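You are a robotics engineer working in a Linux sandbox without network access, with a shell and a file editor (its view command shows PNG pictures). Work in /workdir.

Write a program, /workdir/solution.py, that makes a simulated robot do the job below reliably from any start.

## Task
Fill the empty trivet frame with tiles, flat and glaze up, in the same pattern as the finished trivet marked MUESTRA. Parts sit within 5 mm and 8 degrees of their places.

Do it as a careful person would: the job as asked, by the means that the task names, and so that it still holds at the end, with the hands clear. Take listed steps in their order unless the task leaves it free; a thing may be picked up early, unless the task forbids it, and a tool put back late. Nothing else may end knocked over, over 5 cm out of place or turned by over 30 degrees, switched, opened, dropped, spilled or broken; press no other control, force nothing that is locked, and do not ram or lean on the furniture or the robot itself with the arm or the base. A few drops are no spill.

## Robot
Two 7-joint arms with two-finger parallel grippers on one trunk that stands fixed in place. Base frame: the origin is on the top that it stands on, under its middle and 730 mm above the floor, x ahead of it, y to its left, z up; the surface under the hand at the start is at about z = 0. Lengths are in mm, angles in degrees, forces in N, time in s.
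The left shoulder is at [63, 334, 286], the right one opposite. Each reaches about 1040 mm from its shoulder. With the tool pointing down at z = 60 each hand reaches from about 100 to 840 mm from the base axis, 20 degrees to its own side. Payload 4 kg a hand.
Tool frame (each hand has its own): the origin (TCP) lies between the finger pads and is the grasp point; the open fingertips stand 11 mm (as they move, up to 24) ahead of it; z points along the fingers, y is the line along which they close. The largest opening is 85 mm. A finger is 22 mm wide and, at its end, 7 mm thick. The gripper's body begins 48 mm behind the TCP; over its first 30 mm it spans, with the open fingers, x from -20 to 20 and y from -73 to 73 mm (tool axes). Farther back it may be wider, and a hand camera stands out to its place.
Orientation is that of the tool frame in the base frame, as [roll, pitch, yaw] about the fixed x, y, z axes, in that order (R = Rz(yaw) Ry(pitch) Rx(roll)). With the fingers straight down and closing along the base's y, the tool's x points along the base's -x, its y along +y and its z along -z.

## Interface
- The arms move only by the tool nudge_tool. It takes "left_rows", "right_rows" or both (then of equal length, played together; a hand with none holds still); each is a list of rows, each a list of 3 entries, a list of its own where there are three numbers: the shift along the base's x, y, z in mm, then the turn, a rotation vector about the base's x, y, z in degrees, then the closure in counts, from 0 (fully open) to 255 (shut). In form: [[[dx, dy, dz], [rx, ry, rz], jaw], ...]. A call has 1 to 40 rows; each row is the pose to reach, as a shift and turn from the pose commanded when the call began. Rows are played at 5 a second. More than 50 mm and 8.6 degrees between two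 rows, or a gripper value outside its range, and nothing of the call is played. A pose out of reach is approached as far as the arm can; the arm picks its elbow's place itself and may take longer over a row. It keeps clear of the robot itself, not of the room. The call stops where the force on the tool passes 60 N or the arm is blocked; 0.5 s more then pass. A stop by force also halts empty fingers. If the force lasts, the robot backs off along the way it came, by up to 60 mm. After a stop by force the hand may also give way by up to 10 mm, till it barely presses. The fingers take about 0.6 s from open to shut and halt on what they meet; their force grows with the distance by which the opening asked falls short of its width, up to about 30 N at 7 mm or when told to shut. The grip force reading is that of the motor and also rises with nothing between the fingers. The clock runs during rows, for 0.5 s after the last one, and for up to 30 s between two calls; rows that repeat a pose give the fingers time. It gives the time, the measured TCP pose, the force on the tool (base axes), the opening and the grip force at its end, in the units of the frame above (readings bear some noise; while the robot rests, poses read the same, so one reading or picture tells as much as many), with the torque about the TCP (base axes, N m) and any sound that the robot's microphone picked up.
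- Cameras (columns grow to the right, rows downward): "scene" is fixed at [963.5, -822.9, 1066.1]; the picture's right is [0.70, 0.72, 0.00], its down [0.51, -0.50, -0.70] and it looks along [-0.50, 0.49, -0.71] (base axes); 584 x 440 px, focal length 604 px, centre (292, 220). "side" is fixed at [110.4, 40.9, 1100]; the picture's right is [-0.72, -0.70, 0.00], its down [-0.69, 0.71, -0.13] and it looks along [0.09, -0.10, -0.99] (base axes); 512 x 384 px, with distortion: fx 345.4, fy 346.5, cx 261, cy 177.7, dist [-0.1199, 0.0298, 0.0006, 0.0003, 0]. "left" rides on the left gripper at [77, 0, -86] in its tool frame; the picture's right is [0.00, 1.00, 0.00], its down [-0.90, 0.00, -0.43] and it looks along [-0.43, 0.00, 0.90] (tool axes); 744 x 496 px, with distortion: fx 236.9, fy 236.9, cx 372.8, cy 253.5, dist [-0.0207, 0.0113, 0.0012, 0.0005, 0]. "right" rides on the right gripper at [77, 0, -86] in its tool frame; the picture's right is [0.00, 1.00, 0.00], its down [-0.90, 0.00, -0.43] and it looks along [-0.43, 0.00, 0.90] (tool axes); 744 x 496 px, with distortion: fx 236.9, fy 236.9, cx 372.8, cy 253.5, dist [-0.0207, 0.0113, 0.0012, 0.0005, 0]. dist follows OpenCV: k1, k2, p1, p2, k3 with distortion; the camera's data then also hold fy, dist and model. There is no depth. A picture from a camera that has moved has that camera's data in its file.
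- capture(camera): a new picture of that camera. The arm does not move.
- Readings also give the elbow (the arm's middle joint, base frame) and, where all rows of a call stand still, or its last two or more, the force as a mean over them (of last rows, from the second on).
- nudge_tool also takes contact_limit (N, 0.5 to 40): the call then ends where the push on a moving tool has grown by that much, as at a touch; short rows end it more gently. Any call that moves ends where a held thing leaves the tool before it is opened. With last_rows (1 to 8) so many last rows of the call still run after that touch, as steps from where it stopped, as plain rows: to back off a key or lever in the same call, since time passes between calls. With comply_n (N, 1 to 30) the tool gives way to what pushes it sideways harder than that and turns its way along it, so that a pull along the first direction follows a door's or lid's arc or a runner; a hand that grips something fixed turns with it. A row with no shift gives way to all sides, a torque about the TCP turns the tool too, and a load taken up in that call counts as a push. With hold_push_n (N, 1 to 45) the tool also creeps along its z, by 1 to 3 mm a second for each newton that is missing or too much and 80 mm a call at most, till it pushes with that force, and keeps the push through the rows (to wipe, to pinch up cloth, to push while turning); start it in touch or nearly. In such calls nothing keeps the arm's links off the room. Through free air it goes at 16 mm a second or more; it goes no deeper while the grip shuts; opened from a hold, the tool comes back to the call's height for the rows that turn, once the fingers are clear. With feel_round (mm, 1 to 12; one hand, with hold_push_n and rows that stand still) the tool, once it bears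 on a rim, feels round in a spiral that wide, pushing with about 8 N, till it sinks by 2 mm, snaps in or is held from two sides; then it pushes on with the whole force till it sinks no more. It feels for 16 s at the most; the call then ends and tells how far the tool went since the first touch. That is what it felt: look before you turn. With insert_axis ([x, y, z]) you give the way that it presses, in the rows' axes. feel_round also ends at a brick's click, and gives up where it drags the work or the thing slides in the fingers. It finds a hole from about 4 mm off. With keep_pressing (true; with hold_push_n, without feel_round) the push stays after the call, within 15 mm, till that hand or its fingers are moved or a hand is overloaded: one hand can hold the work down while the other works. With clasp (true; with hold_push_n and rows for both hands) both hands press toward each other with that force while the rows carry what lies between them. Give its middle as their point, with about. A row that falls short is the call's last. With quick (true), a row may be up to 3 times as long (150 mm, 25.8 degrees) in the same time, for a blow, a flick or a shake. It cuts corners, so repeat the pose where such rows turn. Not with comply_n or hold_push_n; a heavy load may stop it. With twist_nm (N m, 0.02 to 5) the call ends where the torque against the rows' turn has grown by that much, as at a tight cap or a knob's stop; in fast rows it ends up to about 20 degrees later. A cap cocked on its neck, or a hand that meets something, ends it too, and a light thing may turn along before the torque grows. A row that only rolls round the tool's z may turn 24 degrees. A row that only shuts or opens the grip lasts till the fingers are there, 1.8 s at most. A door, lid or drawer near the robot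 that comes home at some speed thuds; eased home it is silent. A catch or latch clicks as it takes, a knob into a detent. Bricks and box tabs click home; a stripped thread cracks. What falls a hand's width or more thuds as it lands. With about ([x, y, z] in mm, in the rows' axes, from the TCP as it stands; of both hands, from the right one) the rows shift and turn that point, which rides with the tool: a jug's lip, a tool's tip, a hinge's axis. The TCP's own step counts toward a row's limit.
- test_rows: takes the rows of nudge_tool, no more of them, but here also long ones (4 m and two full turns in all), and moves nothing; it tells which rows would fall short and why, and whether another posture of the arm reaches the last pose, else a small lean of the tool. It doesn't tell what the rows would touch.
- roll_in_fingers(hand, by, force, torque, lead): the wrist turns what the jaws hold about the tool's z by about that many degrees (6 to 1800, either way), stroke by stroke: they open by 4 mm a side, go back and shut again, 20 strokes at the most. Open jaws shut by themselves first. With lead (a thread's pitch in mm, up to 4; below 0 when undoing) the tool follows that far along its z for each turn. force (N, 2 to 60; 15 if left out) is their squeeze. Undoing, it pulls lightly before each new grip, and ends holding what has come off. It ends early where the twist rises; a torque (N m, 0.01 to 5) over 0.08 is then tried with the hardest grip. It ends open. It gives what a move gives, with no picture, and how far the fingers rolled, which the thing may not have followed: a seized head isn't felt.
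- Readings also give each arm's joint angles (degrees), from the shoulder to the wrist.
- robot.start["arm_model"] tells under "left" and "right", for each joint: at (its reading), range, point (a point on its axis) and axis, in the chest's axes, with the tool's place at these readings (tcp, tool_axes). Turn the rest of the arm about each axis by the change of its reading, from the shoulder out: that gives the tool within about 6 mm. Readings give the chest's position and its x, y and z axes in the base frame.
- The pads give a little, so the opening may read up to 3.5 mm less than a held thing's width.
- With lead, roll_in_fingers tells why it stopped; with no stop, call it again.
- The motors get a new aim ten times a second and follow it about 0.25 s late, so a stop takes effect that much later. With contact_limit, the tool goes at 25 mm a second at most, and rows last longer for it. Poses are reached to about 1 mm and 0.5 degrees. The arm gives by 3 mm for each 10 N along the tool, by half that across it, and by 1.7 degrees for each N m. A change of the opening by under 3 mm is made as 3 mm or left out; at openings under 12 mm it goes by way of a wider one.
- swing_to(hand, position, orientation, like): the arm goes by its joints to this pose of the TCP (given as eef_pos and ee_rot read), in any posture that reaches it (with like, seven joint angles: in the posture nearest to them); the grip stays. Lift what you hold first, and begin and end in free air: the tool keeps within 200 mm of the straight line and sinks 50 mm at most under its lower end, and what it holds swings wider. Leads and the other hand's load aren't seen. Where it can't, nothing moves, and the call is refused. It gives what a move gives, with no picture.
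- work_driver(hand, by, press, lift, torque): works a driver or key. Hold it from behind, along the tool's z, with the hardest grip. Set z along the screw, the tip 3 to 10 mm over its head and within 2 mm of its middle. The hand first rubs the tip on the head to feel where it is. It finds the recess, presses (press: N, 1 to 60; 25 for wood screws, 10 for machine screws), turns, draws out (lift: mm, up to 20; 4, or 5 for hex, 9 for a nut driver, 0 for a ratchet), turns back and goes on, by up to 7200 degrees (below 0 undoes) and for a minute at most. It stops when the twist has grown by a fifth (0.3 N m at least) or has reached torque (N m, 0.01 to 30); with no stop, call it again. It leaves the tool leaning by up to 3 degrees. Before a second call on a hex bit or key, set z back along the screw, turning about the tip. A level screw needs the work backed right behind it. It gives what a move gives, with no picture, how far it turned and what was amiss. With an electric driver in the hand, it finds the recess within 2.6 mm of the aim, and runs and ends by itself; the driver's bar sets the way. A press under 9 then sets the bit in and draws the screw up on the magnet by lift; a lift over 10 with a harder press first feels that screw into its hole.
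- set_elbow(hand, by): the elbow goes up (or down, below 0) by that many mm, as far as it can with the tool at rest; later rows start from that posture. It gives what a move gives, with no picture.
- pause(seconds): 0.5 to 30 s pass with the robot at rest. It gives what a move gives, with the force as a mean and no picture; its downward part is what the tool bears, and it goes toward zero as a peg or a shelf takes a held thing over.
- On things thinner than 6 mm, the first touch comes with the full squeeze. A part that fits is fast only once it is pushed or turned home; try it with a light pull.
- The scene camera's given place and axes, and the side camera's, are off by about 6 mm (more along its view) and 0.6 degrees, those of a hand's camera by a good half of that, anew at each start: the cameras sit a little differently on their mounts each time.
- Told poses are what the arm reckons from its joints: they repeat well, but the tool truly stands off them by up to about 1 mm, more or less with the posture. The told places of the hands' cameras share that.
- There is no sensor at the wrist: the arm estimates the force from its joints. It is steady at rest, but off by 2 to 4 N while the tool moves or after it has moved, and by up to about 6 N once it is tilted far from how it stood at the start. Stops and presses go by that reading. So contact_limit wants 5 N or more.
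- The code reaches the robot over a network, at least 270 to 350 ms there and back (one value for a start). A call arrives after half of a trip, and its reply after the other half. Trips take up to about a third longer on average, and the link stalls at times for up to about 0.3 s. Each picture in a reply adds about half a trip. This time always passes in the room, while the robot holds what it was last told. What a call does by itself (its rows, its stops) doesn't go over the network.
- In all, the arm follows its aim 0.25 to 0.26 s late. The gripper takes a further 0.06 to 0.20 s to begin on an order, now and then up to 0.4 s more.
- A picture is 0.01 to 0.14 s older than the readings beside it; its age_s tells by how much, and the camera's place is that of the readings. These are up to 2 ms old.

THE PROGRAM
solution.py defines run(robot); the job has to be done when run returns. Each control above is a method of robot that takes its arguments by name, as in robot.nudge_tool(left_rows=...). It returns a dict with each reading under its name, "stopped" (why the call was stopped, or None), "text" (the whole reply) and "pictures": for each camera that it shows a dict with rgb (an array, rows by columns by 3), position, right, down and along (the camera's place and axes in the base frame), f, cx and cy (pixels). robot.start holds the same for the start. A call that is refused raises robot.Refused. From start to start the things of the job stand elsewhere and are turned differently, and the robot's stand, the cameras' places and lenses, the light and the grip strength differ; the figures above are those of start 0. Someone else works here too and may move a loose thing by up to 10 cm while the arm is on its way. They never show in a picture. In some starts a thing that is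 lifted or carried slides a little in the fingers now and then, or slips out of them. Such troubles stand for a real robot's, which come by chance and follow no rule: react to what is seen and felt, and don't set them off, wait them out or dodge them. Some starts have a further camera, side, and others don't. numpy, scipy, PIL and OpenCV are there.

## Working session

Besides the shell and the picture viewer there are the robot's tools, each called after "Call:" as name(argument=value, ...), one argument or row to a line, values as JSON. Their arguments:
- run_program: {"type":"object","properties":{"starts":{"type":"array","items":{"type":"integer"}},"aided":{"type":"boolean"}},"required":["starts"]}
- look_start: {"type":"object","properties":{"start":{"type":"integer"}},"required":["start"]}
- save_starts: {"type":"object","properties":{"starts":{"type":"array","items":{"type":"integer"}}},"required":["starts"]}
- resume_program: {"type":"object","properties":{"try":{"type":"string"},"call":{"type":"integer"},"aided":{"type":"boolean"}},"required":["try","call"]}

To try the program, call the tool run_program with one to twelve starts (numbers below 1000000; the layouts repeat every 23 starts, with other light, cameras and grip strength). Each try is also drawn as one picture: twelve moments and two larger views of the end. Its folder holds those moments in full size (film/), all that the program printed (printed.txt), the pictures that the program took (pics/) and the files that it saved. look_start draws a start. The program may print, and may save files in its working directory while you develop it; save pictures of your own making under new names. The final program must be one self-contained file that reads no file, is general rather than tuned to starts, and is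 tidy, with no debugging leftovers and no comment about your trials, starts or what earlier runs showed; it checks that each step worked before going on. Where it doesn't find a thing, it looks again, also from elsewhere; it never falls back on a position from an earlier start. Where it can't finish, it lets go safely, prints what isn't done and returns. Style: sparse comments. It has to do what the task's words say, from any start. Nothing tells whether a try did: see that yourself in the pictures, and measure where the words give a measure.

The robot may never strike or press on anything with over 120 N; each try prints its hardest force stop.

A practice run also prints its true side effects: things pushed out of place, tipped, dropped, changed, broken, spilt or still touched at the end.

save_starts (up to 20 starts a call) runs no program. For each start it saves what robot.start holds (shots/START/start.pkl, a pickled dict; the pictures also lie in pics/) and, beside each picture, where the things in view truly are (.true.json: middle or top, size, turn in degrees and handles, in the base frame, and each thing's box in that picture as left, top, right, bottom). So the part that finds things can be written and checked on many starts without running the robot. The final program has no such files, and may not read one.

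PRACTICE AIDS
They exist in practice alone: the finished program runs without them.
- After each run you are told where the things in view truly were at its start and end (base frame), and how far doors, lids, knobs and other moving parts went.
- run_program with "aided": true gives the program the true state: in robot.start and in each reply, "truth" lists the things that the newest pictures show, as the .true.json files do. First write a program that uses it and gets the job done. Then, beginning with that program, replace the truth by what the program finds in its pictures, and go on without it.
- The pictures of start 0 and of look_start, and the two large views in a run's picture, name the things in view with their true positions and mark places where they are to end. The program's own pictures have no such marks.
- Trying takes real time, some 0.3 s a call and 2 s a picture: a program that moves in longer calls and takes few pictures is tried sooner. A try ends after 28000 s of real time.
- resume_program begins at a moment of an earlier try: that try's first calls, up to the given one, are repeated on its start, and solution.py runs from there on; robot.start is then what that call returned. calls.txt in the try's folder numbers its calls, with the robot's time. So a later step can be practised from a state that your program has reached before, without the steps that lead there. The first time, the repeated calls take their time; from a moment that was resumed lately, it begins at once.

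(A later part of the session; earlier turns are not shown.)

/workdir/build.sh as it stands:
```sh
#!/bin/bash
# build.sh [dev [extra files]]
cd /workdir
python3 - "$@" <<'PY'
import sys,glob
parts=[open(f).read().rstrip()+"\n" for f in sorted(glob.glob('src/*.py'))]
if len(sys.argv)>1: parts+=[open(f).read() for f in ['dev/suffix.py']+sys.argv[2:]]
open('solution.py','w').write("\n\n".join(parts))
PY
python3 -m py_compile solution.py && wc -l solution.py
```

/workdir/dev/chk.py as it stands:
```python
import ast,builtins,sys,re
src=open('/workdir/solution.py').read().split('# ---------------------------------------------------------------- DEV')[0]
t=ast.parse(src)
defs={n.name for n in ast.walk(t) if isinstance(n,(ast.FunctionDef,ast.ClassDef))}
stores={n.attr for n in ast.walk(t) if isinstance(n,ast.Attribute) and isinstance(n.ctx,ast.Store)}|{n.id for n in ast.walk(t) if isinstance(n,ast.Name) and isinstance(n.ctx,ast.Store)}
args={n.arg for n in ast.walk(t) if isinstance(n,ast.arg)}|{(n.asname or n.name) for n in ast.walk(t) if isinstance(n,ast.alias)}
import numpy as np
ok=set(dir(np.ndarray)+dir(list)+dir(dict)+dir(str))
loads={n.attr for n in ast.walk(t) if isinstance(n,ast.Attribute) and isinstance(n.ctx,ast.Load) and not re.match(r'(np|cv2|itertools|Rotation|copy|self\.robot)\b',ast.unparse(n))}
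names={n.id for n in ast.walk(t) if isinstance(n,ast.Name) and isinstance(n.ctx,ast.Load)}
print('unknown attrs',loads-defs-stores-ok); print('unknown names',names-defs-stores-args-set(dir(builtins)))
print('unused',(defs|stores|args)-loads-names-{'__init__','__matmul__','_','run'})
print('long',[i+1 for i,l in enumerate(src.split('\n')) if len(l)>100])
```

Call:
run_program(
  starts=[100,101,103,107],
)

```text
start 100: the program ran to its end; ended at 744 s after 426 calls; force stops 0; side effects: none; picture: runs/036_start100/film.png
truly, at the start (base frame, mm): empty trivet frame middle [238.0, -251.0, 9.0], turned -93.0 degrees; green diamond tile middle [172.0, -81.0, 14.0], turned -30.0 degrees; yellow diamond tile middle [436.0, -385.0, 15.0], turned -146.0 degrees; green diamond tile middle [402.0, -638.0, 15.0], turned -83.0 degrees; yellow diamond tile middle [351.0, -53.0, 15.0], turned -95.0 degrees; green diamond tile middle [321.0, 103.0, 15.0], turned -101.0 degrees; yellow diamond tile middle [211.0, -497.0, 15.0], turned 0.0 degrees; green diamond tile middle [354.0, -425.0, 15.0], turned 80.0 degrees; yellow diamond tile middle [283.0, -30.0, 15.0], turned -77.0 degrees; blue square tile middle [249.0, 90.0, 15.0], turned -30.0 degrees; blue square tile middle [392.0, 109.0, 15.0], turned -140.0 degrees; blue square tile middle [97.0, -563.0, 7.0], turned -161.0 degrees; blue square tile middle [442.0, -467.0, 15.0], turned -177.0 degrees; cut tile board middle [326.0, -514.0, 4.0], turned -86.0 degrees; black diamond tile middle [423.0, -53.0, 15.0], turned -97.0 degrees; finished trivet middle [503.0, -228.0, 28.0], turned -92.0 degrees
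truly, at the end (base frame, mm): empty trivet frame middle [238.0, -287.0, 9.0], turned -91.0 degrees; green diamond tile middle [199.0, -300.0, 17.0], turned 21.0 degrees; yellow diamond tile middle [276.0, -303.0, 17.0], turned 156.0 degrees; green diamond tile middle [253.0, -326.0, 17.0], turned -68.0 degrees; yellow diamond tile middle [256.0, -249.0, 17.0], turned -114.0 degrees; green diamond tile middle [224.0, -247.0, 17.0], turned -69.0 degrees; yellow diamond tile middle [202.0, -269.0, 17.0], turned 157.0 degrees; green diamond tile middle [278.0, -271.0, 17.0], turned -158.0 degrees; yellow diamond tile middle [222.0, -323.0, 17.0], turned -114.0 degrees; blue square tile middle [186.0, -231.0, 17.0], turned 178.0 degrees; blue square tile middle [183.0, -338.0, 17.0], turned 179.0 degrees; blue square tile middle [291.0, -341.0, 17.0], turned -91.0 degrees; blue square tile middle [294.0, -234.0, 17.0], turned 179.0 degrees; cut tile board middle [326.0, -514.0, 4.0], turned -86.0 degrees; black diamond tile middle [286.0, -448.0, 15.0], turned -93.0 degrees; orange t-shirt middle [427.0, 308.0, 37.0], its own corners (two of the hem, then the upper outer ends) [[359.0, 306.0, 8.0], [415.0, 310.0, 8.0], [459.0, 213.0, 7.0], [372.0, 385.0, 7.0]], the middle of its top edge [530.0, 297.0, 8.0], 21% lying open
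Trying again: the tile slipped out of the fingers
Trying again: the tile slipped out of the fingers
PUSH [ 238.6 -251.     0. ] y-2.6 t[-0.  0.] [ -1.8 -40.   -0. ] 9 [578.0, 337]
Done
t [743.9, 426] cpu 30 worst [2.3 0.6]

start 101: the program ran to its end; ended at 1093 s after 573 calls; force stops 0; side effects: none; picture: runs/036_start101/film.png
truly, at the start (base frame, mm): empty trivet frame middle [276.0, -252.0, 9.0], turned -84.0 degrees; green diamond tile middle [195.0, -81.0, 15.0], turned -113.0 degrees; yellow diamond tile middle [423.0, -401.0, 15.0], turned -175.0 degrees; green diamond tile middle [439.0, -499.0, 15.0], turned -177.0 degrees; yellow diamond tile middle [375.0, 89.0, 15.0], turned -1.0 degrees; green diamond tile middle [294.0, 113.0, 15.0], turned 68.0 degrees; yellow diamond tile middle [59.0, -528.0, 7.0], turned -44.0 degrees; green diamond tile middle [316.0, -597.0, 15.0], turned 99.0 degrees; yellow diamond tile middle [279.0, -53.0, 15.0], turned -97.0 degrees; blue square tile middle [217.0, 85.0, 15.0], turned 111.0 degrees; blue square tile middle [463.0, 49.0, 13.0], turned 172.0 degrees; blue square tile middle [220.0, -634.0, 15.0], turned 62.0 degrees; blue square tile middle [455.0, -641.0, 13.0], turned 90.0 degrees; black diamond tile middle [423.0, -53.0, 15.0], turned -97.0 degrees; black diamond tile middle [279.0, -437.0, 15.0], turned -96.0 degrees; cut tile board middle [315.0, -505.0, 4.0], turned -90.0 degrees
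truly, at the end (base frame, mm): empty trivet frame middle [242.0, -256.0, 9.0], turned -84.0 degrees; green diamond tile middle [222.0, -218.0, 17.0], turned -61.0 degrees; yellow diamond tile middle [231.0, -294.0, 17.0], turned -107.0 degrees; green diamond tile middle [262.0, -293.0, 17.0], turned -61.0 degrees; yellow diamond tile middle [279.0, -267.0, 17.0], turned -16.0 degrees; green diamond tile middle [279.0, -236.0, 17.0], turned 29.0 degrees; yellow diamond tile middle [203.0, -244.0, 17.0], turned 164.0 degrees; green diamond tile middle [205.0, -275.0, 17.0], turned -151.0 degrees; yellow diamond tile middle [253.0, -217.0, 17.0], turned -107.0 degrees; blue square tile middle [182.0, -208.0, 17.0], turned 96.0 degrees; blue square tile middle [290.0, -198.0, 17.0], turned -174.0 degrees; blue square tile middle [301.0, -302.0, 17.0], turned 96.0 degrees; blue square tile middle [195.0, -315.0, 17.0], turned 97.0 degrees; cut tile board middle [315.0, -505.0, 4.0], turned -90.0 degrees; black diamond tile middle [279.0, -437.0, 15.0], turned -96.0 degrees; orange t-shirt middle [427.0, 308.0, 37.0], its own corners (two of the hem, then the upper outer ends) [[359.0, 306.0, 8.0], [415.0, 310.0, 8.0], [459.0, 213.0, 7.0], [372.0, 385.0, 7.0]], the middle of its top edge [530.0, 297.0, 8.0], 21% lying open
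PUSH [ 276.5 -252.2    0. ] y5.8 t[-0.  0.] [-39.8  -4.1  -0. ] 5 [382.1, 214]
Trying again: the frame is no longer where it was seen
Done
t [1092.7, 573] cpu 43 worst [2.6 1. ]

start 103: the program ran to its end; ended at 819 s after 468 calls; force stops 0; side effects: none; picture: runs/036_start103/film.png
truly, at the start (base frame, mm): empty trivet frame middle [286.0, -226.0, 9.0], turned -90.0 degrees; green diamond tile middle [209.0, -35.0, 15.0], turned -123.0 degrees; yellow diamond tile middle [409.0, -462.0, 15.0], turned -135.0 degrees; green diamond tile middle [301.0, -528.0, 15.0], turned -140.0 degrees; yellow diamond tile middle [343.0, -49.0, 15.0], turned -75.0 degrees; green diamond tile middle [308.0, 75.0, 15.0], turned -102.0 degrees; yellow diamond tile middle [229.0, -448.0, 15.0], turned -99.0 degrees; green diamond tile middle [447.0, -635.0, 15.0], turned 136.0 degrees; yellow diamond tile middle [279.0, -53.0, 15.0], turned -97.0 degrees; blue square tile middle [244.0, 109.0, 15.0], turned 168.0 degrees; blue square tile middle [382.0, 35.0, 15.0], turned 23.0 degrees; blue square tile middle [121.0, -536.0, 7.0], turned 86.0 degrees; blue square tile middle [408.0, -559.0, 15.0], turned -95.0 degrees; black diamond tile middle [423.0, -53.0, 15.0], turned -97.0 degrees; star tile board middle [315.0, 15.0, 4.0], turned -90.0 degrees; cut tile board middle [323.0, -499.0, 4.0], turned -97.0 degrees
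truly, at the end (base frame, mm): empty trivet frame middle [250.0, -228.0, 9.0], turned -88.0 degrees; green diamond tile middle [289.0, -211.0, 17.0], turned -156.0 degrees; yellow diamond tile middle [288.0, -242.0, 17.0], turned 159.0 degrees; green diamond tile middle [268.0, -266.0, 17.0], turned -65.0 degrees; yellow diamond tile middle [237.0, -265.0, 17.0], turned -111.0 degrees; green diamond tile middle [213.0, -244.0, 17.0], turned -155.0 degrees; yellow diamond tile middle [211.0, -213.0, 17.0], turned -21.0 degrees; green diamond tile middle [234.0, -190.0, 17.0], turned 114.0 degrees; yellow diamond tile middle [264.0, -190.0, 17.0], turned -111.0 degrees; blue square tile middle [200.0, -283.0, 17.0], turned -178.0 degrees; blue square tile middle [197.0, -176.0, 17.0], turned 2.0 degrees; blue square tile middle [302.0, -174.0, 17.0], turned -178.0 degrees; blue square tile middle [306.0, -278.0, 17.0], turned -88.0 degrees; cut tile board middle [323.0, -499.0, 4.0], turned -97.0 degrees; black diamond tile middle [294.0, -427.0, 15.0], turned -103.0 degrees; orange t-shirt middle [427.0, 308.0, 37.0], its own corners (two of the hem, then the upper outer ends) [[359.0, 306.0, 8.0], [415.0, 310.0, 8.0], [459.0, 213.0, 7.0], [372.0, 385.0, 7.0]], the middle of its top edge [530.0, 297.0, 8.0], 21% lying open
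PUSH [ 286.5 -225.8    0. ] y0.1 t[-0.  0.] [-40.   -0.1  -0. ] 8 [453.0, 258]
Trying again: the frame is no longer where it was seen
Trying again: the fingers did not close on the tile's flanks
Done
t [818.7, 468] cpu 30 worst [2.6 0.7]

start 107: the program ran to its end; ended at 947 s after 526 calls; force stops 0; side effects: none; picture: runs/036_start107/film.png
truly, at the start (base frame, mm): empty trivet frame middle [230.0, -244.0, 9.0], turned -98.0 degrees; green diamond tile middle [217.0, -20.0, 15.0], turned -113.0 degrees; yellow diamond tile middle [279.0, -571.0, 15.0], turned 78.0 degrees; green diamond tile middle [466.0, -637.0, 13.0], turned 144.0 degrees; yellow diamond tile middle [368.0, -95.0, 15.0], turned -95.0 degrees; green diamond tile middle [449.0, 131.0, 15.0], turned -176.0 degrees; yellow diamond tile middle [207.0, -437.0, 15.0], turned -83.0 degrees; green diamond tile middle [428.0, -390.0, 15.0], turned -100.0 degrees; yellow diamond tile middle [293.0, -52.0, 15.0], turned -96.0 degrees; blue square tile middle [239.0, 125.0, 15.0], turned -79.0 degrees; blue square tile middle [379.0, 53.0, 15.0], turned 131.0 degrees; blue square tile middle [206.0, -586.0, 15.0], turned 36.0 degrees; blue square tile middle [383.0, -519.0, 15.0], turned -133.0 degrees; cut tile board middle [315.0, -505.0, 4.0], turned -90.0 degrees; black diamond tile middle [279.0, -437.0, 15.0], turned -96.0 degrees; black diamond tile middle [437.0, -50.0, 15.0], turned -96.0 degrees
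truly, at the end (base frame, mm): empty trivet frame middle [227.0, -269.0, 9.0], turned -98.0 degrees; green diamond tile middle [217.0, -228.0, 17.0], turned -75.0 degrees; yellow diamond tile middle [261.0, -288.0, 17.0], turned 151.0 degrees; green diamond tile middle [267.0, -256.0, 17.0], turned -165.0 degrees; yellow diamond tile middle [248.0, -232.0, 17.0], turned -120.0 degrees; green diamond tile middle [188.0, -279.0, 17.0], turned -165.0 degrees; yellow diamond tile middle [192.0, -247.0, 17.0], turned -30.0 degrees; green diamond tile middle [238.0, -308.0, 17.0], turned 105.0 degrees; yellow diamond tile middle [207.0, -302.0, 17.0], turned -120.0 degrees; blue square tile middle [273.0, -327.0, 17.0], turned -97.0 degrees; blue square tile middle [182.0, -208.0, 17.0], turned 82.0 degrees; blue square tile middle [167.0, -313.0, 17.0], turned 172.0 degrees; blue square tile middle [287.0, -222.0, 17.0], turned -98.0 degrees; cut tile board middle [315.0, -505.0, 4.0], turned -90.0 degrees; black diamond tile middle [279.0, -437.0, 15.0], turned -96.0 degrees; orange t-shirt middle [427.0, 308.0, 37.0], its own corners (two of the hem, then the upper outer ends) [[359.0, 306.0, 8.0], [415.0, 310.0, 8.0], [459.0, 213.0, 7.0], [372.0, 385.0, 7.0]], the middle of its top edge [530.0, 297.0, 8.0], 21% lying open
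Trying again: the tile has slid in the fingers
Trying again: the tile has slid in the fingers
Trying again: the tile slipped out of the fingers
PUSH [ 228.8 -244.9    0. ] y-8.1 t[-0.  0.] [ -4.2 -29.7  -0. ] 9 [670.0, 374]
Trying again: the frame is no longer where it was seen
Done
t [947.1, 526] cpu 35 worst [2.4 0.8]
```

```bash
cd /workdir && ./build.sh && python3 dev/chk.py; grep -nE "open\(|pickle|truth|DEV|import " solution.py; cp solution.py final_v3.py; rm -rf src_v3; cp -r src src_v3; md5sum solution.py
```

```text
1894 solution.py
unknown attrs {'support', 'as_matrix', 'Refused', '_replace', 'elements'}
unknown names {'setback'}
unused set()
long []
7:import copy
8:import itertools
9:from collections import Counter, namedtuple
10:from contextlib import suppress
11:from functools import lru_cache
13:import cv2
14:import numpy as np
15:from scipy.ndimage import gaussian_filter1d
16:from scipy.spatial.transform import Rotation
7c44d4706746f59db5d8e9427f870784  solution.py
```

Call:
run_program(
  starts=[7000,7001,7002,7003,7004,7005,7006,7007,7008,7009,7010,7011],
)

```text
start 7000: the program ran to its end; ended at 881 s after 503 calls; force stops 0; side effects: none; picture: runs/037_start7000/film.png
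truly, at the start (base frame, mm): empty trivet frame middle [238.0, -251.0, 9.0], turned -93.0 degrees; green diamond tile middle [172.0, -81.0, 14.0], turned -30.0 degrees; yellow diamond tile middle [436.0, -385.0, 15.0], turned -146.0 degrees; green diamond tile middle [402.0, -638.0, 15.0], turned -83.0 degrees; yellow diamond tile middle [351.0, -53.0, 15.0], turned -95.0 degrees; green diamond tile middle [321.0, 103.0, 15.0], turned -101.0 degrees; yellow diamond tile middle [211.0, -497.0, 15.0], turned 0.0 degrees; green diamond tile middle [354.0, -425.0, 15.0], turned 80.0 degrees; yellow diamond tile middle [283.0, -30.0, 15.0], turned -77.0 degrees; blue square tile middle [249.0, 90.0, 15.0], turned -30.0 degrees; blue square tile middle [392.0, 109.0, 15.0], turned -140.0 degrees; blue square tile middle [97.0, -563.0, 7.0], turned -161.0 degrees; blue square tile middle [442.0, -467.0, 15.0], turned -177.0 degrees; cut tile board middle [326.0, -514.0, 4.0], turned -86.0 degrees; black diamond tile middle [286.0, -448.0, 15.0], turned -93.0 degrees; black diamond tile middle [423.0, -53.0, 15.0], turned -97.0 degrees
truly, at the end (base frame, mm): empty trivet frame middle [238.0, -251.0, 9.0], turned -93.0 degrees; green diamond tile middle [199.0, -265.0, 17.0], turned 21.0 degrees; yellow diamond tile middle [275.0, -268.0, 17.0], turned 155.0 degrees; green diamond tile middle [252.0, -291.0, 17.0], turned -70.0 degrees; yellow diamond tile middle [257.0, -214.0, 17.0], turned -116.0 degrees; green diamond tile middle [224.0, -211.0, 17.0], turned -71.0 degrees; yellow diamond tile middle [200.0, -233.0, 17.0], turned 155.0 degrees; green diamond tile middle [278.0, -237.0, 17.0], turned -159.0 degrees; yellow diamond tile middle [220.0, -287.0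, 17.0], turned -115.0 degrees; blue square tile middle [186.0, -194.0, 17.0], turned -93.0 degrees; blue square tile middle [289.0, -308.0, 17.0], turned 178.0 degrees; blue square tile middle [182.0, -302.0, 17.0], turned -3.0 degrees; blue square tile middle [295.0, -200.0, 17.0], turned 177.0 degrees; cut tile board middle [326.0, -514.0, 4.0], turned -86.0 degrees; black diamond tile middle [286.0, -448.0, 15.0], turned -93.0 degrees; orange t-shirt middle [427.0, 308.0, 37.0], its own corners (two of the hem, then the upper outer ends) [[359.0, 306.0, 8.0], [415.0, 310.0, 8.0], [459.0, 213.0, 7.0], [372.0, 385.0, 7.0]], the middle of its top edge [530.0, 297.0, 8.0], 21% lying open
Trying again: the tile slipped out of the fingers
Trying again: the tile slipped out of the fingers
Trying again: the tile slipped out of the fingers
Done: all tiles lie flat in the sample's pattern.

start 7001: the program ran to its end; ended at 714 s after 399 calls; force stops 0; side effects: none; picture: runs/037_start7001/film.png
truly, at the start (base frame, mm): empty trivet frame middle [276.0, -252.0, 9.0], turned -84.0 degrees; green diamond tile middle [195.0, -81.0, 15.0], turned -113.0 degrees; yellow diamond tile middle [423.0, -401.0, 15.0], turned -175.0 degrees; green diamond tile middle [439.0, -499.0, 15.0], turned -177.0 degrees; yellow diamond tile middle [375.0, 89.0, 15.0], turned -1.0 degrees; green diamond tile middle [294.0, 113.0, 15.0], turned 68.0 degrees; yellow diamond tile middle [59.0, -528.0, 7.0], turned -44.0 degrees; green diamond tile middle [316.0, -597.0, 15.0], turned 99.0 degrees; yellow diamond tile middle [279.0, -53.0, 15.0], turned -97.0 degrees; blue square tile middle [217.0, 85.0, 15.0], turned 111.0 degrees; blue square tile middle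 [463.0, 49.0, 13.0], turned 172.0 degrees; blue square tile middle [220.0, -634.0, 15.0], turned 63.0 degrees; blue square tile middle [455.0, -641.0, 13.0], turned 90.0 degrees; black diamond tile middle [423.0, -53.0, 15.0], turned -97.0 degrees; cut tile board middle [315.0, -505.0, 4.0], turned -90.0 degrees; black diamond tile middle [279.0, -437.0, 15.0], turned -96.0 degrees
truly, at the end (base frame, mm): empty trivet frame middle [276.0, -252.0, 9.0], turned -84.0 degrees; green diamond tile middle [314.0, -232.0, 17.0], turned -151.0 degrees; yellow diamond tile middle [314.0, -264.0, 17.0], turned 164.0 degrees; green diamond tile middle [238.0, -272.0, 17.0], turned -151.0 degrees; yellow diamond tile middle [237.0, -241.0, 17.0], turned -16.0 degrees; green diamond tile middle [257.0, -216.0, 17.0], turned 119.0 degrees; yellow diamond tile middle [289.0, -213.0, 17.0], turned 74.0 degrees; green diamond tile middle [296.0, -290.0, 17.0], turned 119.0 degrees; yellow diamond tile middle [265.0, -291.0, 17.0], turned -107.0 degrees; blue square tile middle [217.0, -205.0, 17.0], turned 96.0 degrees; blue square tile middle [228.0, -312.0, 17.0], turned 96.0 degrees; blue square tile middle [336.0, -301.0, 17.0], turned 96.0 degrees; blue square tile middle [325.0, -193.0, 17.0], turned -174.0 degrees; cut tile board middle [315.0, -505.0, 4.0], turned -90.0 degrees; black diamond tile middle [279.0, -437.0, 15.0], turned -96.0 degrees; orange t-shirt middle [426.0, 308.0, 37.0], its own corners (two of the hem, then the upper outer ends) [[359.0, 306.0, 8.0], [415.0, 310.0, 8.0], [459.0, 213.0, 7.0], [372.0, 385.0, 7.0]], the middle of its top edge [530.0, 297.0, 8.0], 21% lying open
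Done: all tiles lie flat in the sample's pattern.

start 7002: the program ran to its end; ended at 738 s after 416 calls; force stops 0; side effects: none; picture: runs/037_start7002/film.png
truly, at the start (base frame, mm): empty trivet frame middle [231.0, -244.0, 9.0], turned 100.0 degrees; green diamond tile middle [198.0, -82.0, 15.0], turned 7.0 degrees; yellow diamond tile middle [421.0, -543.0, 15.0], turned -1.0 degrees; green diamond tile middle [451.0, -422.0, 14.0], turned -1.0 degrees; yellow diamond tile middle [351.0, -53.0, 15.0], turned -95.0 degrees; green diamond tile middle [343.0, 57.0, 15.0], turned 119.0 degrees; yellow diamond tile middle [196.0, -470.0, 15.0], turned -89.0 degrees; green diamond tile middle [303.0, -596.0, 15.0], turned 37.0 degrees; yellow diamond tile middle [279.0, -53.0, 15.0], turned -97.0 degrees; blue square tile middle [236.0, 98.0, 15.0], turned 1.0 degrees; blue square tile middle [449.0, 65.0, 15.0], turned -75.0 degrees; blue square tile middle [142.0, -569.0, 11.0], turned 97.0 degrees; blue square tile middle [433.0, -602.0, 15.0], turned -117.0 degrees; black diamond tile middle [423.0, -53.0, 15.0], turned -97.0 degrees; cut tile board middle [306.0, -498.0, 4.0], turned -91.0 degrees; black diamond tile middle [271.0, -429.0, 15.0], turned -98.0 degrees
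truly, at the end (base frame, mm): empty trivet frame middle [231.0, -244.0, 9.0], turned 100.0 degrees; green diamond tile middle [267.0, -222.0, 17.0], turned 32.0 degrees; yellow diamond tile middle [192.0, -235.0, 17.0], turned 168.0 degrees; green diamond tile middle [195.0, -267.0, 17.0], turned 33.0 degrees; yellow diamond tile middle [222.0, -282.0, 17.0], turned -103.0 degrees; green diamond tile middle [209.0, -209.0, 17.0], turned 123.0 degrees; yellow diamond tile middle [271.0, -253.0, 17.0], turned -12.0 degrees; green diamond tile middle [253.0, -280.0, 17.0], turned 122.0 degrees; yellow diamond tile middle [242.0, -204.0, 17.0], turned -103.0 degrees; blue square tile middle [169.0, -201.0, 17.0], turned 9.0 degrees; blue square tile middle [294.0, -288.0, 17.0], turned -80.0 degrees; blue square tile middle [188.0, -306.0, 17.0], turned -80.0 degrees; blue square tile middle [276.0, -182.0, 17.0], turned -80.0 degrees; cut tile board middle [306.0, -498.0, 4.0], turned -91.0 degrees; black diamond tile middle [271.0, -429.0, 15.0], turned -98.0 degrees; orange t-shirt middle [426.0, 308.0, 37.0], its own corners (two of the hem, then the upper outer ends) [[359.0, 306.0, 8.0], [415.0, 310.0, 8.0], [459.0, 213.0, 7.0], [372.0, 385.0, 7.0]], the middle of its top edge [530.0, 297.0, 8.0], 21% lying open
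Done: all tiles lie flat in the sample's pattern.

start 7003: the program ran to its end; ended at 797 s after 464 calls; force stops 0; side effects: none; picture: runs/037_start7003/film.png
truly, at the start (base frame, mm): empty trivet frame middle [286.0, -226.0, 9.0], turned -90.0 degrees; green diamond tile middle [209.0, -35.0, 15.0], turned -123.0 degrees; yellow diamond tile middle [409.0, -462.0, 15.0], turned -135.0 degrees; green diamond tile middle [301.0, -528.0, 15.0], turned -140.0 degrees; yellow diamond tile middle [343.0, -49.0, 15.0], turned -75.0 degrees; green diamond tile middle [308.0, 75.0, 15.0], turned -102.0 degrees; yellow diamond tile middle [229.0, -448.0, 15.0], turned -99.0 degrees; green diamond tile middle [447.0, -635.0, 15.0], turned 136.0 degrees; yellow diamond tile middle [279.0, -53.0, 15.0], turned -97.0 degrees; blue square tile middle [244.0, 109.0, 15.0], turned 168.0 degrees; blue square tile middle [382.0, 35.0, 15.0], turned 23.0 degrees; blue square tile middle [121.0, -536.0, 7.0], turned 86.0 degrees; blue square tile middle [408.0, -559.0, 15.0], turned -95.0 degrees; cut tile board middle [323.0, -499.0, 4.0], turned -97.0 degrees; black diamond tile middle [294.0, -427.0, 15.0], turned -103.0 degrees; black diamond tile middle [423.0, -53.0, 15.0], turned -97.0 degrees
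truly, at the end (base frame, mm): empty trivet frame middle [286.0, -226.0, 9.0], turned -90.0 degrees; green diamond tile middle [247.0, -241.0, 17.0], turned -157.0 degrees; yellow diamond tile middle [303.0, -189.0, 17.0], turned -112.0 degrees; green diamond tile middle [302.0, -265.0, 17.0], turned -67.0 degrees; yellow diamond tile middle [249.0, -209.0, 17.0], turned -22.0 degrees; green diamond tile middle [326.0, -210.0, 17.0], turned -157.0 degrees; yellow diamond tile middle [324.0, -241.0, 17.0], turned -22.0 degrees; green diamond tile middle [271.0, -187.0, 17.0], turned 112.0 degrees; yellow diamond tile middle [269.0, -263.0, 17.0], turned -113.0 degrees; blue square tile middle [232.0, -280.0, 17.0], turned 179.0 degrees; blue square tile middle [233.0, -171.0, 17.0], turned 0.0 degrees; blue square tile middle [341.0, -172.0, 17.0], turned 180.0 degrees; blue square tile middle [340.0, -280.0, 17.0], turned -90.0 degrees; cut tile board middle [323.0, -499.0, 4.0], turned -97.0 degrees; black diamond tile middle [294.0, -427.0, 15.0], turned -103.0 degrees; orange t-shirt middle [427.0, 308.0, 37.0], its own corners (two of the hem, then the upper outer ends) [[359.0, 306.0, 8.0], [415.0, 310.0, 8.0], [459.0, 213.0, 7.0], [372.0, 385.0, 7.0]], the middle of its top edge [530.0, 297.0, 8.0], 21% lying open
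Trying again: the tile slipped out of the fingers
Trying again: the tile slipped out of the fingers
Trying again: the tile slipped out of the fingers
Trying again: the tile has slid in the fingers
Done: all tiles lie flat in the sample's pattern.

start 7004: the program ran to its end; ended at 649 s after 362 calls; force stops 0; side effects: none; picture: runs/037_start7004/film.png
truly, at the start (base frame, mm): empty trivet frame middle [280.0, -195.0, 9.0], turned -90.0 degrees; green diamond tile middle [186.0, -33.0, 15.0], turned 9.0 degrees; yellow diamond tile middle [376.0, -405.0, 15.0], turned -56.0 degrees; green diamond tile middle [462.0, -412.0, 15.0], turned 121.0 degrees; yellow diamond tile middle [351.0, -3.0, 15.0], turned -95.0 degrees; green diamond tile middle [316.0, 153.0, 15.0], turned -64.0 degrees; yellow diamond tile middle [235.0, -406.0, 15.0], turned 87.0 degrees; green diamond tile middle [269.0, -579.0, 15.0], turned -24.0 degrees; yellow diamond tile middle [287.0, -40.0, 15.0], turned 95.0 degrees; blue square tile middle [235.0, 86.0, 15.0], turned -41.0 degrees; blue square tile middle [397.0, 173.0, 15.0], turned -60.0 degrees; blue square tile middle [170.0, -558.0, 14.0], turned 53.0 degrees; blue square tile middle [451.0, -507.0, 15.0], turned -90.0 degrees; black diamond tile middle [423.0, -3.0, 15.0], turned -97.0 degrees; star tile board middle [315.0, 65.0, 4.0], turned -90.0 degrees; cut tile board middle [323.0, -467.0, 4.0], turned -95.0 degrees
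truly, at the end (base frame, mm): empty trivet frame middle [280.0, -195.0, 9.0], turned -90.0 degrees; green diamond tile middle [241.0, -211.0, 17.0], turned 23.0 degrees; yellow diamond tile middle [318.0, -211.0, 17.0], turned -22.0 degrees; green diamond tile middle [320.0, -179.0, 17.0], turned -157.0 degrees; yellow diamond tile middle [265.0, -232.0, 17.0], turned -113.0 degrees; green diamond tile middle [265.0, -156.0, 17.0], turned -67.0 degrees; yellow diamond tile middle [243.0, -179.0, 17.0], turned 157.0 degrees; green diamond tile middle [296.0, -234.0, 17.0], turned -67.0 degrees; yellow diamond tile middle [297.0, -159.0, 17.0], turned 69.0 degrees; blue square tile middle [226.0, -141.0, 17.0], turned -90.0 degrees; blue square tile middle [226.0, -249.0, 17.0], turned -90.0 degrees; blue square tile middle [334.0, -141.0, 17.0], turned 180.0 degrees; blue square tile middle [334.0, -249.0, 17.0], turned -90.0 degrees; cut tile board middle [323.0, -467.0, 4.0], turned -95.0 degrees; black diamond tile middle [292.0, -397.0, 15.0], turned -101.0 degrees; orange t-shirt middle [427.0, 358.0, 37.0], its own corners (two of the hem, then the upper outer ends) [[359.0, 356.0, 8.0], [415.0, 360.0, 8.0], [459.0, 263.0, 7.0], [372.0, 435.0, 7.0]], the middle of its top edge [530.0, 347.0, 8.0], 21% lying open
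Done: all tiles lie flat in the sample's pattern.

start 7005: the program ran to its end; ended at 712 s after 408 calls; force stops 0; side effects: none; picture: runs/037_start7005/film.png
truly, at the start (base frame, mm): empty trivet frame middle [225.0, -132.0, 9.0], turned -1.0 degrees; green diamond tile middle [166.0, 46.0, 13.0], turned 3.0 degrees; yellow diamond tile middle [380.0, -335.0, 15.0], turned -101.0 degrees; green diamond tile middle [365.0, -423.0, 15.0], turned 16.0 degrees; yellow diamond tile middle [336.0, 181.0, 15.0], turned -119.0 degrees; green diamond tile middle [425.0, 230.0, 15.0], turned -176.0 degrees; yellow diamond tile middle [222.0, -539.0, 13.0], turned -91.0 degrees; green diamond tile middle [326.0, -513.0, 15.0], turned -51.0 degrees; yellow diamond tile middle [333.0, 67.0, 15.0], turned -122.0 degrees; blue square tile middle [254.0, 136.0, 15.0], turned -164.0 degrees; blue square tile middle [441.0, 153.0, 15.0], turned 141.0 degrees; blue square tile middle [260.0, -424.0, 15.0], turned -162.0 degrees; blue square tile middle [444.0, -520.0, 15.0], turned -162.0 degrees; black diamond tile middle [423.0, 47.0, 15.0], turned -97.0 degrees; cut tile board middle [324.0, -419.0, 4.0], turned -103.0 degrees; finished trivet middle [484.0, -138.0, 28.0], turned -80.0 degrees
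truly, at the end (base frame, mm): empty trivet frame middle [225.0, -132.0, 9.0], turned -1.0 degrees; green diamond tile middle [240.0, -172.0, 17.0], turned -69.0 degrees; yellow diamond tile middle [263.0, -149.0, 17.0], turned -24.0 degrees; green diamond tile middle [210.0, -93.0, 17.0], turned 111.0 degrees; yellow diamond tile middle [241.0, -95.0, 17.0], turned -115.0 degrees; green diamond tile middle [185.0, -147.0, 17.0], turned 21.0 degrees; yellow diamond tile middle [188.0, -115.0, 17.0], turned -24.0 degrees; green diamond tile middle [265.0, -118.0, 17.0], turned 22.0 degrees; yellow diamond tile middle [209.0, -168.0, 17.0], turned -115.0 degrees; blue square tile middle [170.0, -185.0, 17.0], turned 179.0 degrees; blue square tile middle [280.0, -79.0, 17.0], turned 89.0 degrees; blue square tile middle [172.0, -78.0, 17.0], turned 179.0 degrees; blue square tile middle [278.0, -188.0, 17.0], turned -91.0 degrees; cut tile board middle [324.0, -419.0, 4.0], turned -103.0 degrees; orange t-shirt middle [426.0, 408.0, 37.0], its own corners (two of the hem, then the upper outer ends) [[359.0, 406.0, 8.0], [415.0, 410.0, 8.0], [459.0, 313.0, 7.0], [372.0, 485.0, 7.0]], the middle of its top edge [530.0, 397.0, 8.0], 21% lying open; black diamond tile middle [305.0, -345.0, 15.0], turned -110.0 degrees
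Done: all tiles lie flat in the sample's pattern.

start 7006: the program ran to its end; ended at 900 s after 525 calls; force stops 0; side effects: none; picture: runs/037_start7006/film.png
truly, at the start (base frame, mm): empty trivet frame middle [273.0, -210.0, 9.0], turned -94.0 degrees; green diamond tile middle [191.0, 4.0, 15.0], turned -25.0 degrees; yellow diamond tile middle [351.0, -387.0, 15.0], turned -89.0 degrees; green diamond tile middle [447.0, -394.0, 15.0], turned 77.0 degrees; yellow diamond tile middle [358.0, -10.0, 15.0], turned -95.0 degrees; green diamond tile middle [379.0, 62.0, 15.0], turned 177.0 degrees; yellow diamond tile middle [212.0, -493.0, 15.0], turned -56.0 degrees; green diamond tile middle [353.0, -596.0, 13.0], turned -125.0 degrees; yellow diamond tile middle [286.0, -10.0, 15.0], turned -96.0 degrees; blue square tile middle [258.0, 141.0, 15.0], turned 97.0 degrees; blue square tile middle [433.0, 155.0, 15.0], turned -111.0 degrees; blue square tile middle [132.0, -432.0, 7.0], turned 102.0 degrees; blue square tile middle [440.0, -532.0, 15.0], turned -135.0 degrees; cut tile board middle [315.0, -455.0, 4.0], turned -90.0 degrees; black diamond tile middle [430.0, -10.0, 15.0], turned -97.0 degrees; finished trivet middle [520.0, -188.0, 28.0], turned -84.0 degrees
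truly, at the end (base frame, mm): empty trivet frame middle [273.0, -210.0, 9.0], turned -94.0 degrees; green diamond tile middle [287.0, -250.0, 17.0], turned -72.0 degrees; yellow diamond tile middle [310.0, -229.0, 17.0], turned -27.0 degrees; green diamond tile middle [259.0, -170.0, 17.0], turned 107.0 degrees; yellow diamond tile middle [236.0, -191.0, 17.0], turned -26.0 degrees; green diamond tile middle [313.0, -196.0, 17.0], turned -159.0 degrees; yellow diamond tile middle [290.0, -173.0, 17.0], turned 64.0 degrees; green diamond tile middle [235.0, -223.0, 17.0], turned -161.0 degrees; yellow diamond tile middle [255.0, -246.0, 17.0], turned -117.0 degrees; blue square tile middle [223.0, -152.0, 17.0], turned 87.0 degrees; blue square tile middle [216.0, -260.0, 17.0], turned 176.0 degrees; blue square tile middle [330.0, -159.0, 17.0], turned 177.0 degrees; blue square tile middle [324.0, -267.0, 17.0], turned -93.0 degrees; cut tile board middle [315.0, -455.0, 4.0], turned -90.0 degrees; black diamond tile middle [279.0, -387.0, 15.0], turned -96.0 degrees; orange t-shirt middle [426.0, 358.0, 37.0], its own corners (two of the hem, then the upper outer ends) [[359.0, 356.0, 8.0], [415.0, 360.0, 8.0], [459.0, 263.0, 7.0], [372.0, 435.0, 7.0]], the middle of its top edge [530.0, 347.0, 8.0], 21% lying open
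Trying again: the tile slipped out of the fingers
Trying again: the tile has slid in the fingers
Trying again: the fingers did not close on the tile's flanks
Trying again: the tile has slid in the fingers
Trying again: the tile slipped out of the fingers
Trying again: the tile slipped out of the fingers
Trying again: the tile has slid in the fingers
Trying again: the tile slipped out of the fingers
Done: all tiles lie flat in the sample's pattern.

start 7007: the program ran to its end; ended at 819 s after 497 calls; force stops 0; side effects: none; picture: runs/037_start7007/film.png
truly, at the start (base frame, mm): empty trivet frame middle [230.0, -244.0, 9.0], turned -98.0 degrees; green diamond tile middle [217.0, -20.0, 15.0], turned -113.0 degrees; yellow diamond tile middle [279.0, -571.0, 15.0], turned 78.0 degrees; green diamond tile middle [466.0, -637.0, 13.0], turned 144.0 degrees; yellow diamond tile middle [368.0, -95.0, 15.0], turned -95.0 degrees; green diamond tile middle [449.0, 131.0, 15.0], turned -176.0 degrees; yellow diamond tile middle [207.0, -437.0, 15.0], turned -83.0 degrees; green diamond tile middle [428.0, -390.0, 15.0], turned -100.0 degrees; yellow diamond tile middle [293.0, -52.0, 15.0], turned -96.0 degrees; blue square tile middle [239.0, 125.0, 15.0], turned -79.0 degrees; blue square tile middle [379.0, 53.0, 15.0], turned 131.0 degrees; blue square tile middle [206.0, -586.0, 15.0], turned 36.0 degrees; blue square tile middle [383.0, -519.0, 15.0], turned -133.0 degrees; black diamond tile middle [437.0, -50.0, 15.0], turned -96.0 degrees; star tile board middle [328.0, 17.0, 4.0], turned -89.0 degrees; cut tile board middle [315.0, -505.0, 4.0], turned -90.0 degrees
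truly, at the end (base frame, mm): empty trivet frame middle [296.0, -264.0, 9.0], turned -98.0 degrees; green diamond tile middle [337.0, -254.0, 17.0], turned -166.0 degrees; yellow diamond tile middle [330.0, -285.0, 17.0], turned 149.0 degrees; green diamond tile middle [286.0, -224.0, 17.0], turned 104.0 degrees; yellow diamond tile middle [261.0, -243.0, 17.0], turned -31.0 degrees; green diamond tile middle [255.0, -274.0, 17.0], turned -166.0 degrees; yellow diamond tile middle [275.0, -299.0, 17.0], turned 60.0 degrees; green diamond tile middle [306.0, -305.0, 17.0], turned -76.0 degrees; yellow diamond tile middle [317.0, -230.0, 17.0], turned -121.0 degrees; blue square tile middle [235.0, -310.0, 17.0], turned -98.0 degrees; blue square tile middle [251.0, -203.0, 17.0], turned 82.0 degrees; blue square tile middle [357.0, -219.0, 17.0], turned 81.0 degrees; blue square tile middle [341.0, -326.0, 17.0], turned -99.0 degrees; cut tile board middle [315.0, -505.0, 4.0], turned -90.0 degrees; black diamond tile middle [279.0, -437.0, 15.0], turned -96.0 degrees; orange t-shirt middle [427.0, 308.0, 37.0], its own corners (two of the hem, then the upper outer ends) [[359.0, 306.0, 8.0], [415.0, 310.0, 8.0], [459.0, 213.0, 7.0], [372.0, 385.0, 7.0]], the middle of its top edge [530.0, 297.0, 8.0], 21% lying open
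Trying again: the views of the frame disagree
Trying again: the tile slipped out of the fingers
Trying again: the tile slipped out of the fingers
Trying again: the tile slipped out of the fingers
Trying again: the tile slipped out of the fingers
Done: all tiles lie flat in the sample's pattern.

start 7008: the program ran to its end; ended at 862 s after 486 calls; force stops 0; side effects: none; picture: runs/037_start7008/film.png
truly, at the start (base frame, mm): empty trivet frame middle [266.0, -191.0, 9.0], turned 173.0 degrees; green diamond tile middle [164.0, -16.0, 13.0], turned 157.0 degrees; yellow diamond tile middle [462.0, -580.0, 14.0], turned -9.0 degrees; green diamond tile middle [423.0, -399.0, 15.0], turned 150.0 degrees; yellow diamond tile middle [351.0, -3.0, 15.0], turned -95.0 degrees; green diamond tile middle [341.0, 111.0, 15.0], turned 113.0 degrees; yellow diamond tile middle [207.0, -387.0, 15.0], turned -83.0 degrees; green diamond tile middle [301.0, -561.0, 15.0], turned 2.0 degrees; yellow diamond tile middle [279.0, -3.0, 15.0], turned -97.0 degrees; blue square tile middle [237.0, 136.0, 15.0], turned 12.0 degrees; blue square tile middle [452.0, 130.0, 15.0], turned 125.0 degrees; blue square tile middle [160.0, -513.0, 12.0], turned -78.0 degrees; blue square tile middle [422.0, -478.0, 15.0], turned 43.0 degrees; black diamond tile middle [423.0, -3.0, 15.0], turned -97.0 degrees; star tile board middle [315.0, 65.0, 4.0], turned -90.0 degrees; cut tile board middle [315.0, -455.0, 4.0], turned -90.0 degrees
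truly, at the end (base frame, mm): empty trivet frame middle [266.0, -191.0, 9.0], turned 173.0 degrees; green diamond tile middle [226.0, -202.0, 17.0], turned 17.0 degrees; yellow diamond tile middle [301.0, -211.0, 17.0], turned -30.0 degrees; green diamond tile middle [307.0, -180.0, 17.0], turned -164.0 degrees; yellow diamond tile middle [246.0, -227.0, 17.0], turned -120.0 degrees; green diamond tile middle [277.0, -232.0, 17.0], turned 106.0 degrees; yellow diamond tile middle [232.0, -171.0, 17.0], turned -30.0 degrees; green diamond tile middle [255.0, -150.0, 17.0], turned 106.0 degrees; yellow diamond tile middle [286.0, -156.0, 17.0], turned -118.0 degrees; blue square tile middle [205.0, -238.0, 17.0], turned -7.0 degrees; blue square tile middle [326.0, -145.0, 17.0], turned 83.0 degrees; blue square tile middle [219.0, -132.0, 17.0], turned 83.0 degrees; blue square tile middle [313.0, -251.0, 17.0], turned 83.0 degrees; cut tile board middle [315.0, -455.0, 4.0], turned -90.0 degrees; black diamond tile middle [279.0, -387.0, 15.0], turned -96.0 degrees; orange t-shirt middle [427.0, 358.0, 37.0], its own corners (two of the hem, then the upper outer ends) [[359.0, 356.0, 8.0], [415.0, 360.0, 8.0], [459.0, 263.0, 7.0], [372.0, 435.0, 7.0]], the middle of its top edge [530.0, 347.0, 8.0], 21% lying open
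Trying again: the tile slipped out of the fingers
Trying again: a green tile is no longer where it was seen
Trying again: the tile slipped out of the fingers
Trying again: the tile slipped out of the fingers
Trying again: the tile has slid in the fingers
Done: all tiles lie flat in the sample's pattern.

start 7009: the program ran to its end; ended at 711 s after 407 calls; force stops 0; side effects: none; picture: runs/037_start7009/film.png
truly, at the start (base frame, mm): empty trivet frame middle [277.0, -261.0, 9.0], turned -90.0 degrees; green diamond tile middle [312.0, 41.0, 15.0], turned -98.0 degrees; yellow diamond tile middle [409.0, -549.0, 15.0], turned -135.0 degrees; green diamond tile middle [459.0, -430.0, 14.0], turned 132.0 degrees; yellow diamond tile middle [351.0, -53.0, 15.0], turned -95.0 degrees; green diamond tile middle [360.0, 128.0, 15.0], turned -11.0 degrees; yellow diamond tile middle [230.0, -587.0, 15.0], turned -63.0 degrees; green diamond tile middle [387.0, -638.0, 14.0], turned -10.0 degrees; yellow diamond tile middle [237.0, -100.0, 15.0], turned 83.0 degrees; blue square tile middle [217.0, 136.0, 15.0], turned 95.0 degrees; blue square tile middle [463.0, 101.0, 13.0], turned -76.0 degrees; blue square tile middle [113.0, -583.0, 7.0], turned -113.0 degrees; blue square tile middle [322.0, -568.0, 15.0], turned -165.0 degrees; black diamond tile middle [423.0, -53.0, 15.0], turned -97.0 degrees; star tile board middle [315.0, 15.0, 4.0], turned -90.0 degrees; cut tile board middle [313.0, -502.0, 4.0], turned -92.0 degrees
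truly, at the end (base frame, mm): empty trivet frame middle [277.0, -261.0, 9.0], turned -90.0 degrees; green diamond tile middle [261.0, -222.0, 17.0], turned -67.0 degrees; yellow diamond tile middle [292.0, -225.0, 17.0], turned -112.0 degrees; green diamond tile middle [317.0, -245.0, 17.0], turned -156.0 degrees; yellow diamond tile middle [239.0, -245.0, 17.0], turned -22.0 degrees; green diamond tile middle [293.0, -300.0, 17.0], turned -67.0 degrees; yellow diamond tile middle [315.0, -277.0, 17.0], turned -22.0 degrees; green diamond tile middle [239.0, -278.0, 17.0], turned 24.0 degrees; yellow diamond tile middle [262.0, -298.0, 17.0], turned 69.0 degrees; blue square tile middle [223.0, -208.0, 17.0], turned 91.0 degrees; blue square tile middle [224.0, -316.0, 17.0], turned -89.0 degrees; blue square tile middle [331.0, -207.0, 17.0], turned 1.0 degrees; blue square tile middle [332.0, -315.0, 17.0], turned -89.0 degrees; cut tile board middle [313.0, -502.0, 4.0], turned -92.0 degrees; black diamond tile middle [279.0, -433.0, 15.0], turned -98.0 degrees; orange t-shirt middle [427.0, 308.0, 37.0], its own corners (two of the hem, then the upper outer ends) [[359.0, 306.0, 8.0], [415.0, 310.0, 8.0], [459.0, 213.0, 7.0], [372.0, 385.0, 7.0]], the middle of its top edge [530.0, 297.0, 8.0], 21% lying open
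Trying again: the fingers did not close on the tile's flanks
Done: all tiles lie flat in the sample's pattern.

start 7010: the program ran to its end; ended at 765 s after 455 calls; force stops 0; side effects: none; picture: runs/037_start7010/film.png
truly, at the start (base frame, mm): empty trivet frame middle [270.0, -255.0, 9.0], turned -89.0 degrees; green diamond tile middle [303.0, 26.0, 15.0], turned -1.0 degrees; yellow diamond tile middle [351.0, -437.0, 15.0], turned -89.0 degrees; green diamond tile middle [464.0, -436.0, 12.0], turned 72.0 degrees; yellow diamond tile middle [344.0, -57.0, 15.0], turned -94.0 degrees; green diamond tile middle [322.0, 101.0, 15.0], turned 11.0 degrees; yellow diamond tile middle [207.0, -437.0, 15.0], turned -83.0 degrees; green diamond tile middle [360.0, -628.0, 15.0], turned -172.0 degrees; yellow diamond tile middle [258.0, -52.0, 15.0], turned 136.0 degrees; blue square tile middle [215.0, 60.0, 15.0], turned -86.0 degrees; blue square tile middle [394.0, 29.0, 15.0], turned -37.0 degrees; blue square tile middle [86.0, -481.0, 7.0], turned 22.0 degrees; blue square tile middle [272.0, -644.0, 13.0], turned 35.0 degrees; black diamond tile middle [416.0, -56.0, 15.0], turned -96.0 degrees; star tile board middle [307.0, 11.0, 4.0], turned -89.0 degrees; finished trivet middle [491.0, -245.0, 28.0], turned -90.0 degrees
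truly, at the end (base frame, mm): empty trivet frame middle [270.0, -255.0, 9.0], turned -89.0 degrees; green diamond tile middle [309.0, -239.0, 17.0], turned 24.0 degrees; yellow diamond tile middle [308.0, -270.0, 17.0], turned -21.0 degrees; green diamond tile middle [232.0, -272.0, 17.0], turned 24.0 degrees; yellow diamond tile middle [257.0, -292.0, 17.0], turned -111.0 degrees; green diamond tile middle [255.0, -217.0, 17.0], turned -66.0 degrees; yellow diamond tile middle [286.0, -218.0, 17.0], turned 69.0 degrees; green diamond tile middle [287.0, -294.0, 17.0], turned -66.0 degrees; yellow diamond tile middle [233.0, -240.0, 17.0], turned 159.0 degrees; blue square tile middle [215.0, -203.0, 17.0], turned -88.0 degrees; blue square tile middle [218.0, -311.0, 17.0], turned -88.0 degrees; blue square tile middle [323.0, -200.0, 17.0], turned 91.0 degrees; blue square tile middle [326.0, -307.0, 17.0], turned 92.0 degrees; cut tile board middle [315.0, -505.0, 4.0], turned -90.0 degrees; black diamond tile middle [279.0, -437.0, 15.0], turned -96.0 degrees; orange t-shirt middle [427.0, 308.0, 37.0], its own corners (two of the hem, then the upper outer ends) [[359.0, 306.0, 8.0], [415.0, 310.0, 8.0], [459.0, 213.0, 7.0], [372.0, 385.0, 7.0]], the middle of its top edge [530.0, 297.0, 8.0], 21% lying open
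Trying again: the tile has slid in the fingers
Done: all tiles lie flat in the sample's pattern.

start 7011: the program ran to its end; ended at 843 s after 473 calls; force stops 0; side effects: none; picture: runs/037_start7011/film.png
truly, at the start (base frame, mm): empty trivet frame middle [227.0, -86.0, 9.0], turned 83.0 degrees; green diamond tile middle [224.0, 103.0, 15.0], turned -92.0 degrees; yellow diamond tile middle [363.0, -282.0, 15.0], turned -94.0 degrees; green diamond tile middle [437.0, -319.0, 15.0], turned 25.0 degrees; yellow diamond tile middle [368.0, 99.0, 15.0], turned -96.0 degrees; green diamond tile middle [386.0, 237.0, 15.0], turned -103.0 degrees; yellow diamond tile middle [169.0, -364.0, 13.0], turned -171.0 degrees; green diamond tile middle [360.0, -484.0, 15.0], turned -73.0 degrees; yellow diamond tile middle [296.0, 101.0, 15.0], turned -98.0 degrees; blue square tile middle [263.0, 183.0, 15.0], turned -160.0 degrees; blue square tile middle [460.0, 256.0, 15.0], turned -143.0 degrees; blue square tile middle [248.0, -455.0, 15.0], turned -177.0 degrees; blue square tile middle [294.0, -375.0, 15.0], turned 92.0 degrees; cut tile board middle [321.0, -347.0, 4.0], turned -95.0 degrees; finished trivet middle [493.0, -83.0, 28.0], turned -88.0 degrees; black diamond tile middle [291.0, -276.0, 15.0], turned -102.0 degrees
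truly, at the end (base frame, mm): empty trivet frame middle [231.0, -90.0, 9.0], turned 82.0 degrees; green diamond tile middle [272.0, -80.0, 17.0], turned -166.0 degrees; yellow diamond tile middle [265.0, -111.0, 17.0], turned -30.0 degrees; green diamond tile middle [190.0, -100.0, 17.0], turned 15.0 degrees; yellow diamond tile middle [210.0, -125.0, 17.0], turned -120.0 degrees; green diamond tile middle [221.0, -49.0, 17.0], turned 104.0 degrees; yellow diamond tile middle [197.0, -69.0, 17.0], turned -31.0 degrees; green diamond tile middle [241.0, -131.0, 17.0], turned 104.0 degrees; yellow diamond tile middle [252.0, -56.0, 17.0], turned -121.0 degrees; blue square tile middle [169.0, -136.0, 17.0], turned 172.0 degrees; blue square tile middle [292.0, -45.0, 17.0], turned 172.0 degrees; blue square tile middle [186.0, -29.0, 17.0], turned -99.0 degrees; blue square tile middle [276.0, -152.0, 17.0], turned 81.0 degrees; orange t-shirt middle [427.0, 458.0, 37.0], its own corners (two of the hem, then the upper outer ends) [[359.0, 456.0, 8.0], [415.0, 460.0, 8.0], [459.0, 363.0, 7.0], [372.0, 535.0, 7.0]], the middle of its top edge [530.0, 447.0, 8.0], 21% lying open; small wash basket middle [430.0, 448.0, 33.0], turned -90.0 degrees; cut tile board middle [321.0, -347.0, 4.0], turned -95.0 degrees
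Trying again: the tile slipped out of the fingers
Trying again: the tile slipped out of the fingers
Trying again: the tile slipped out of the fingers
Done: all tiles lie flat in the sample's pattern.
```

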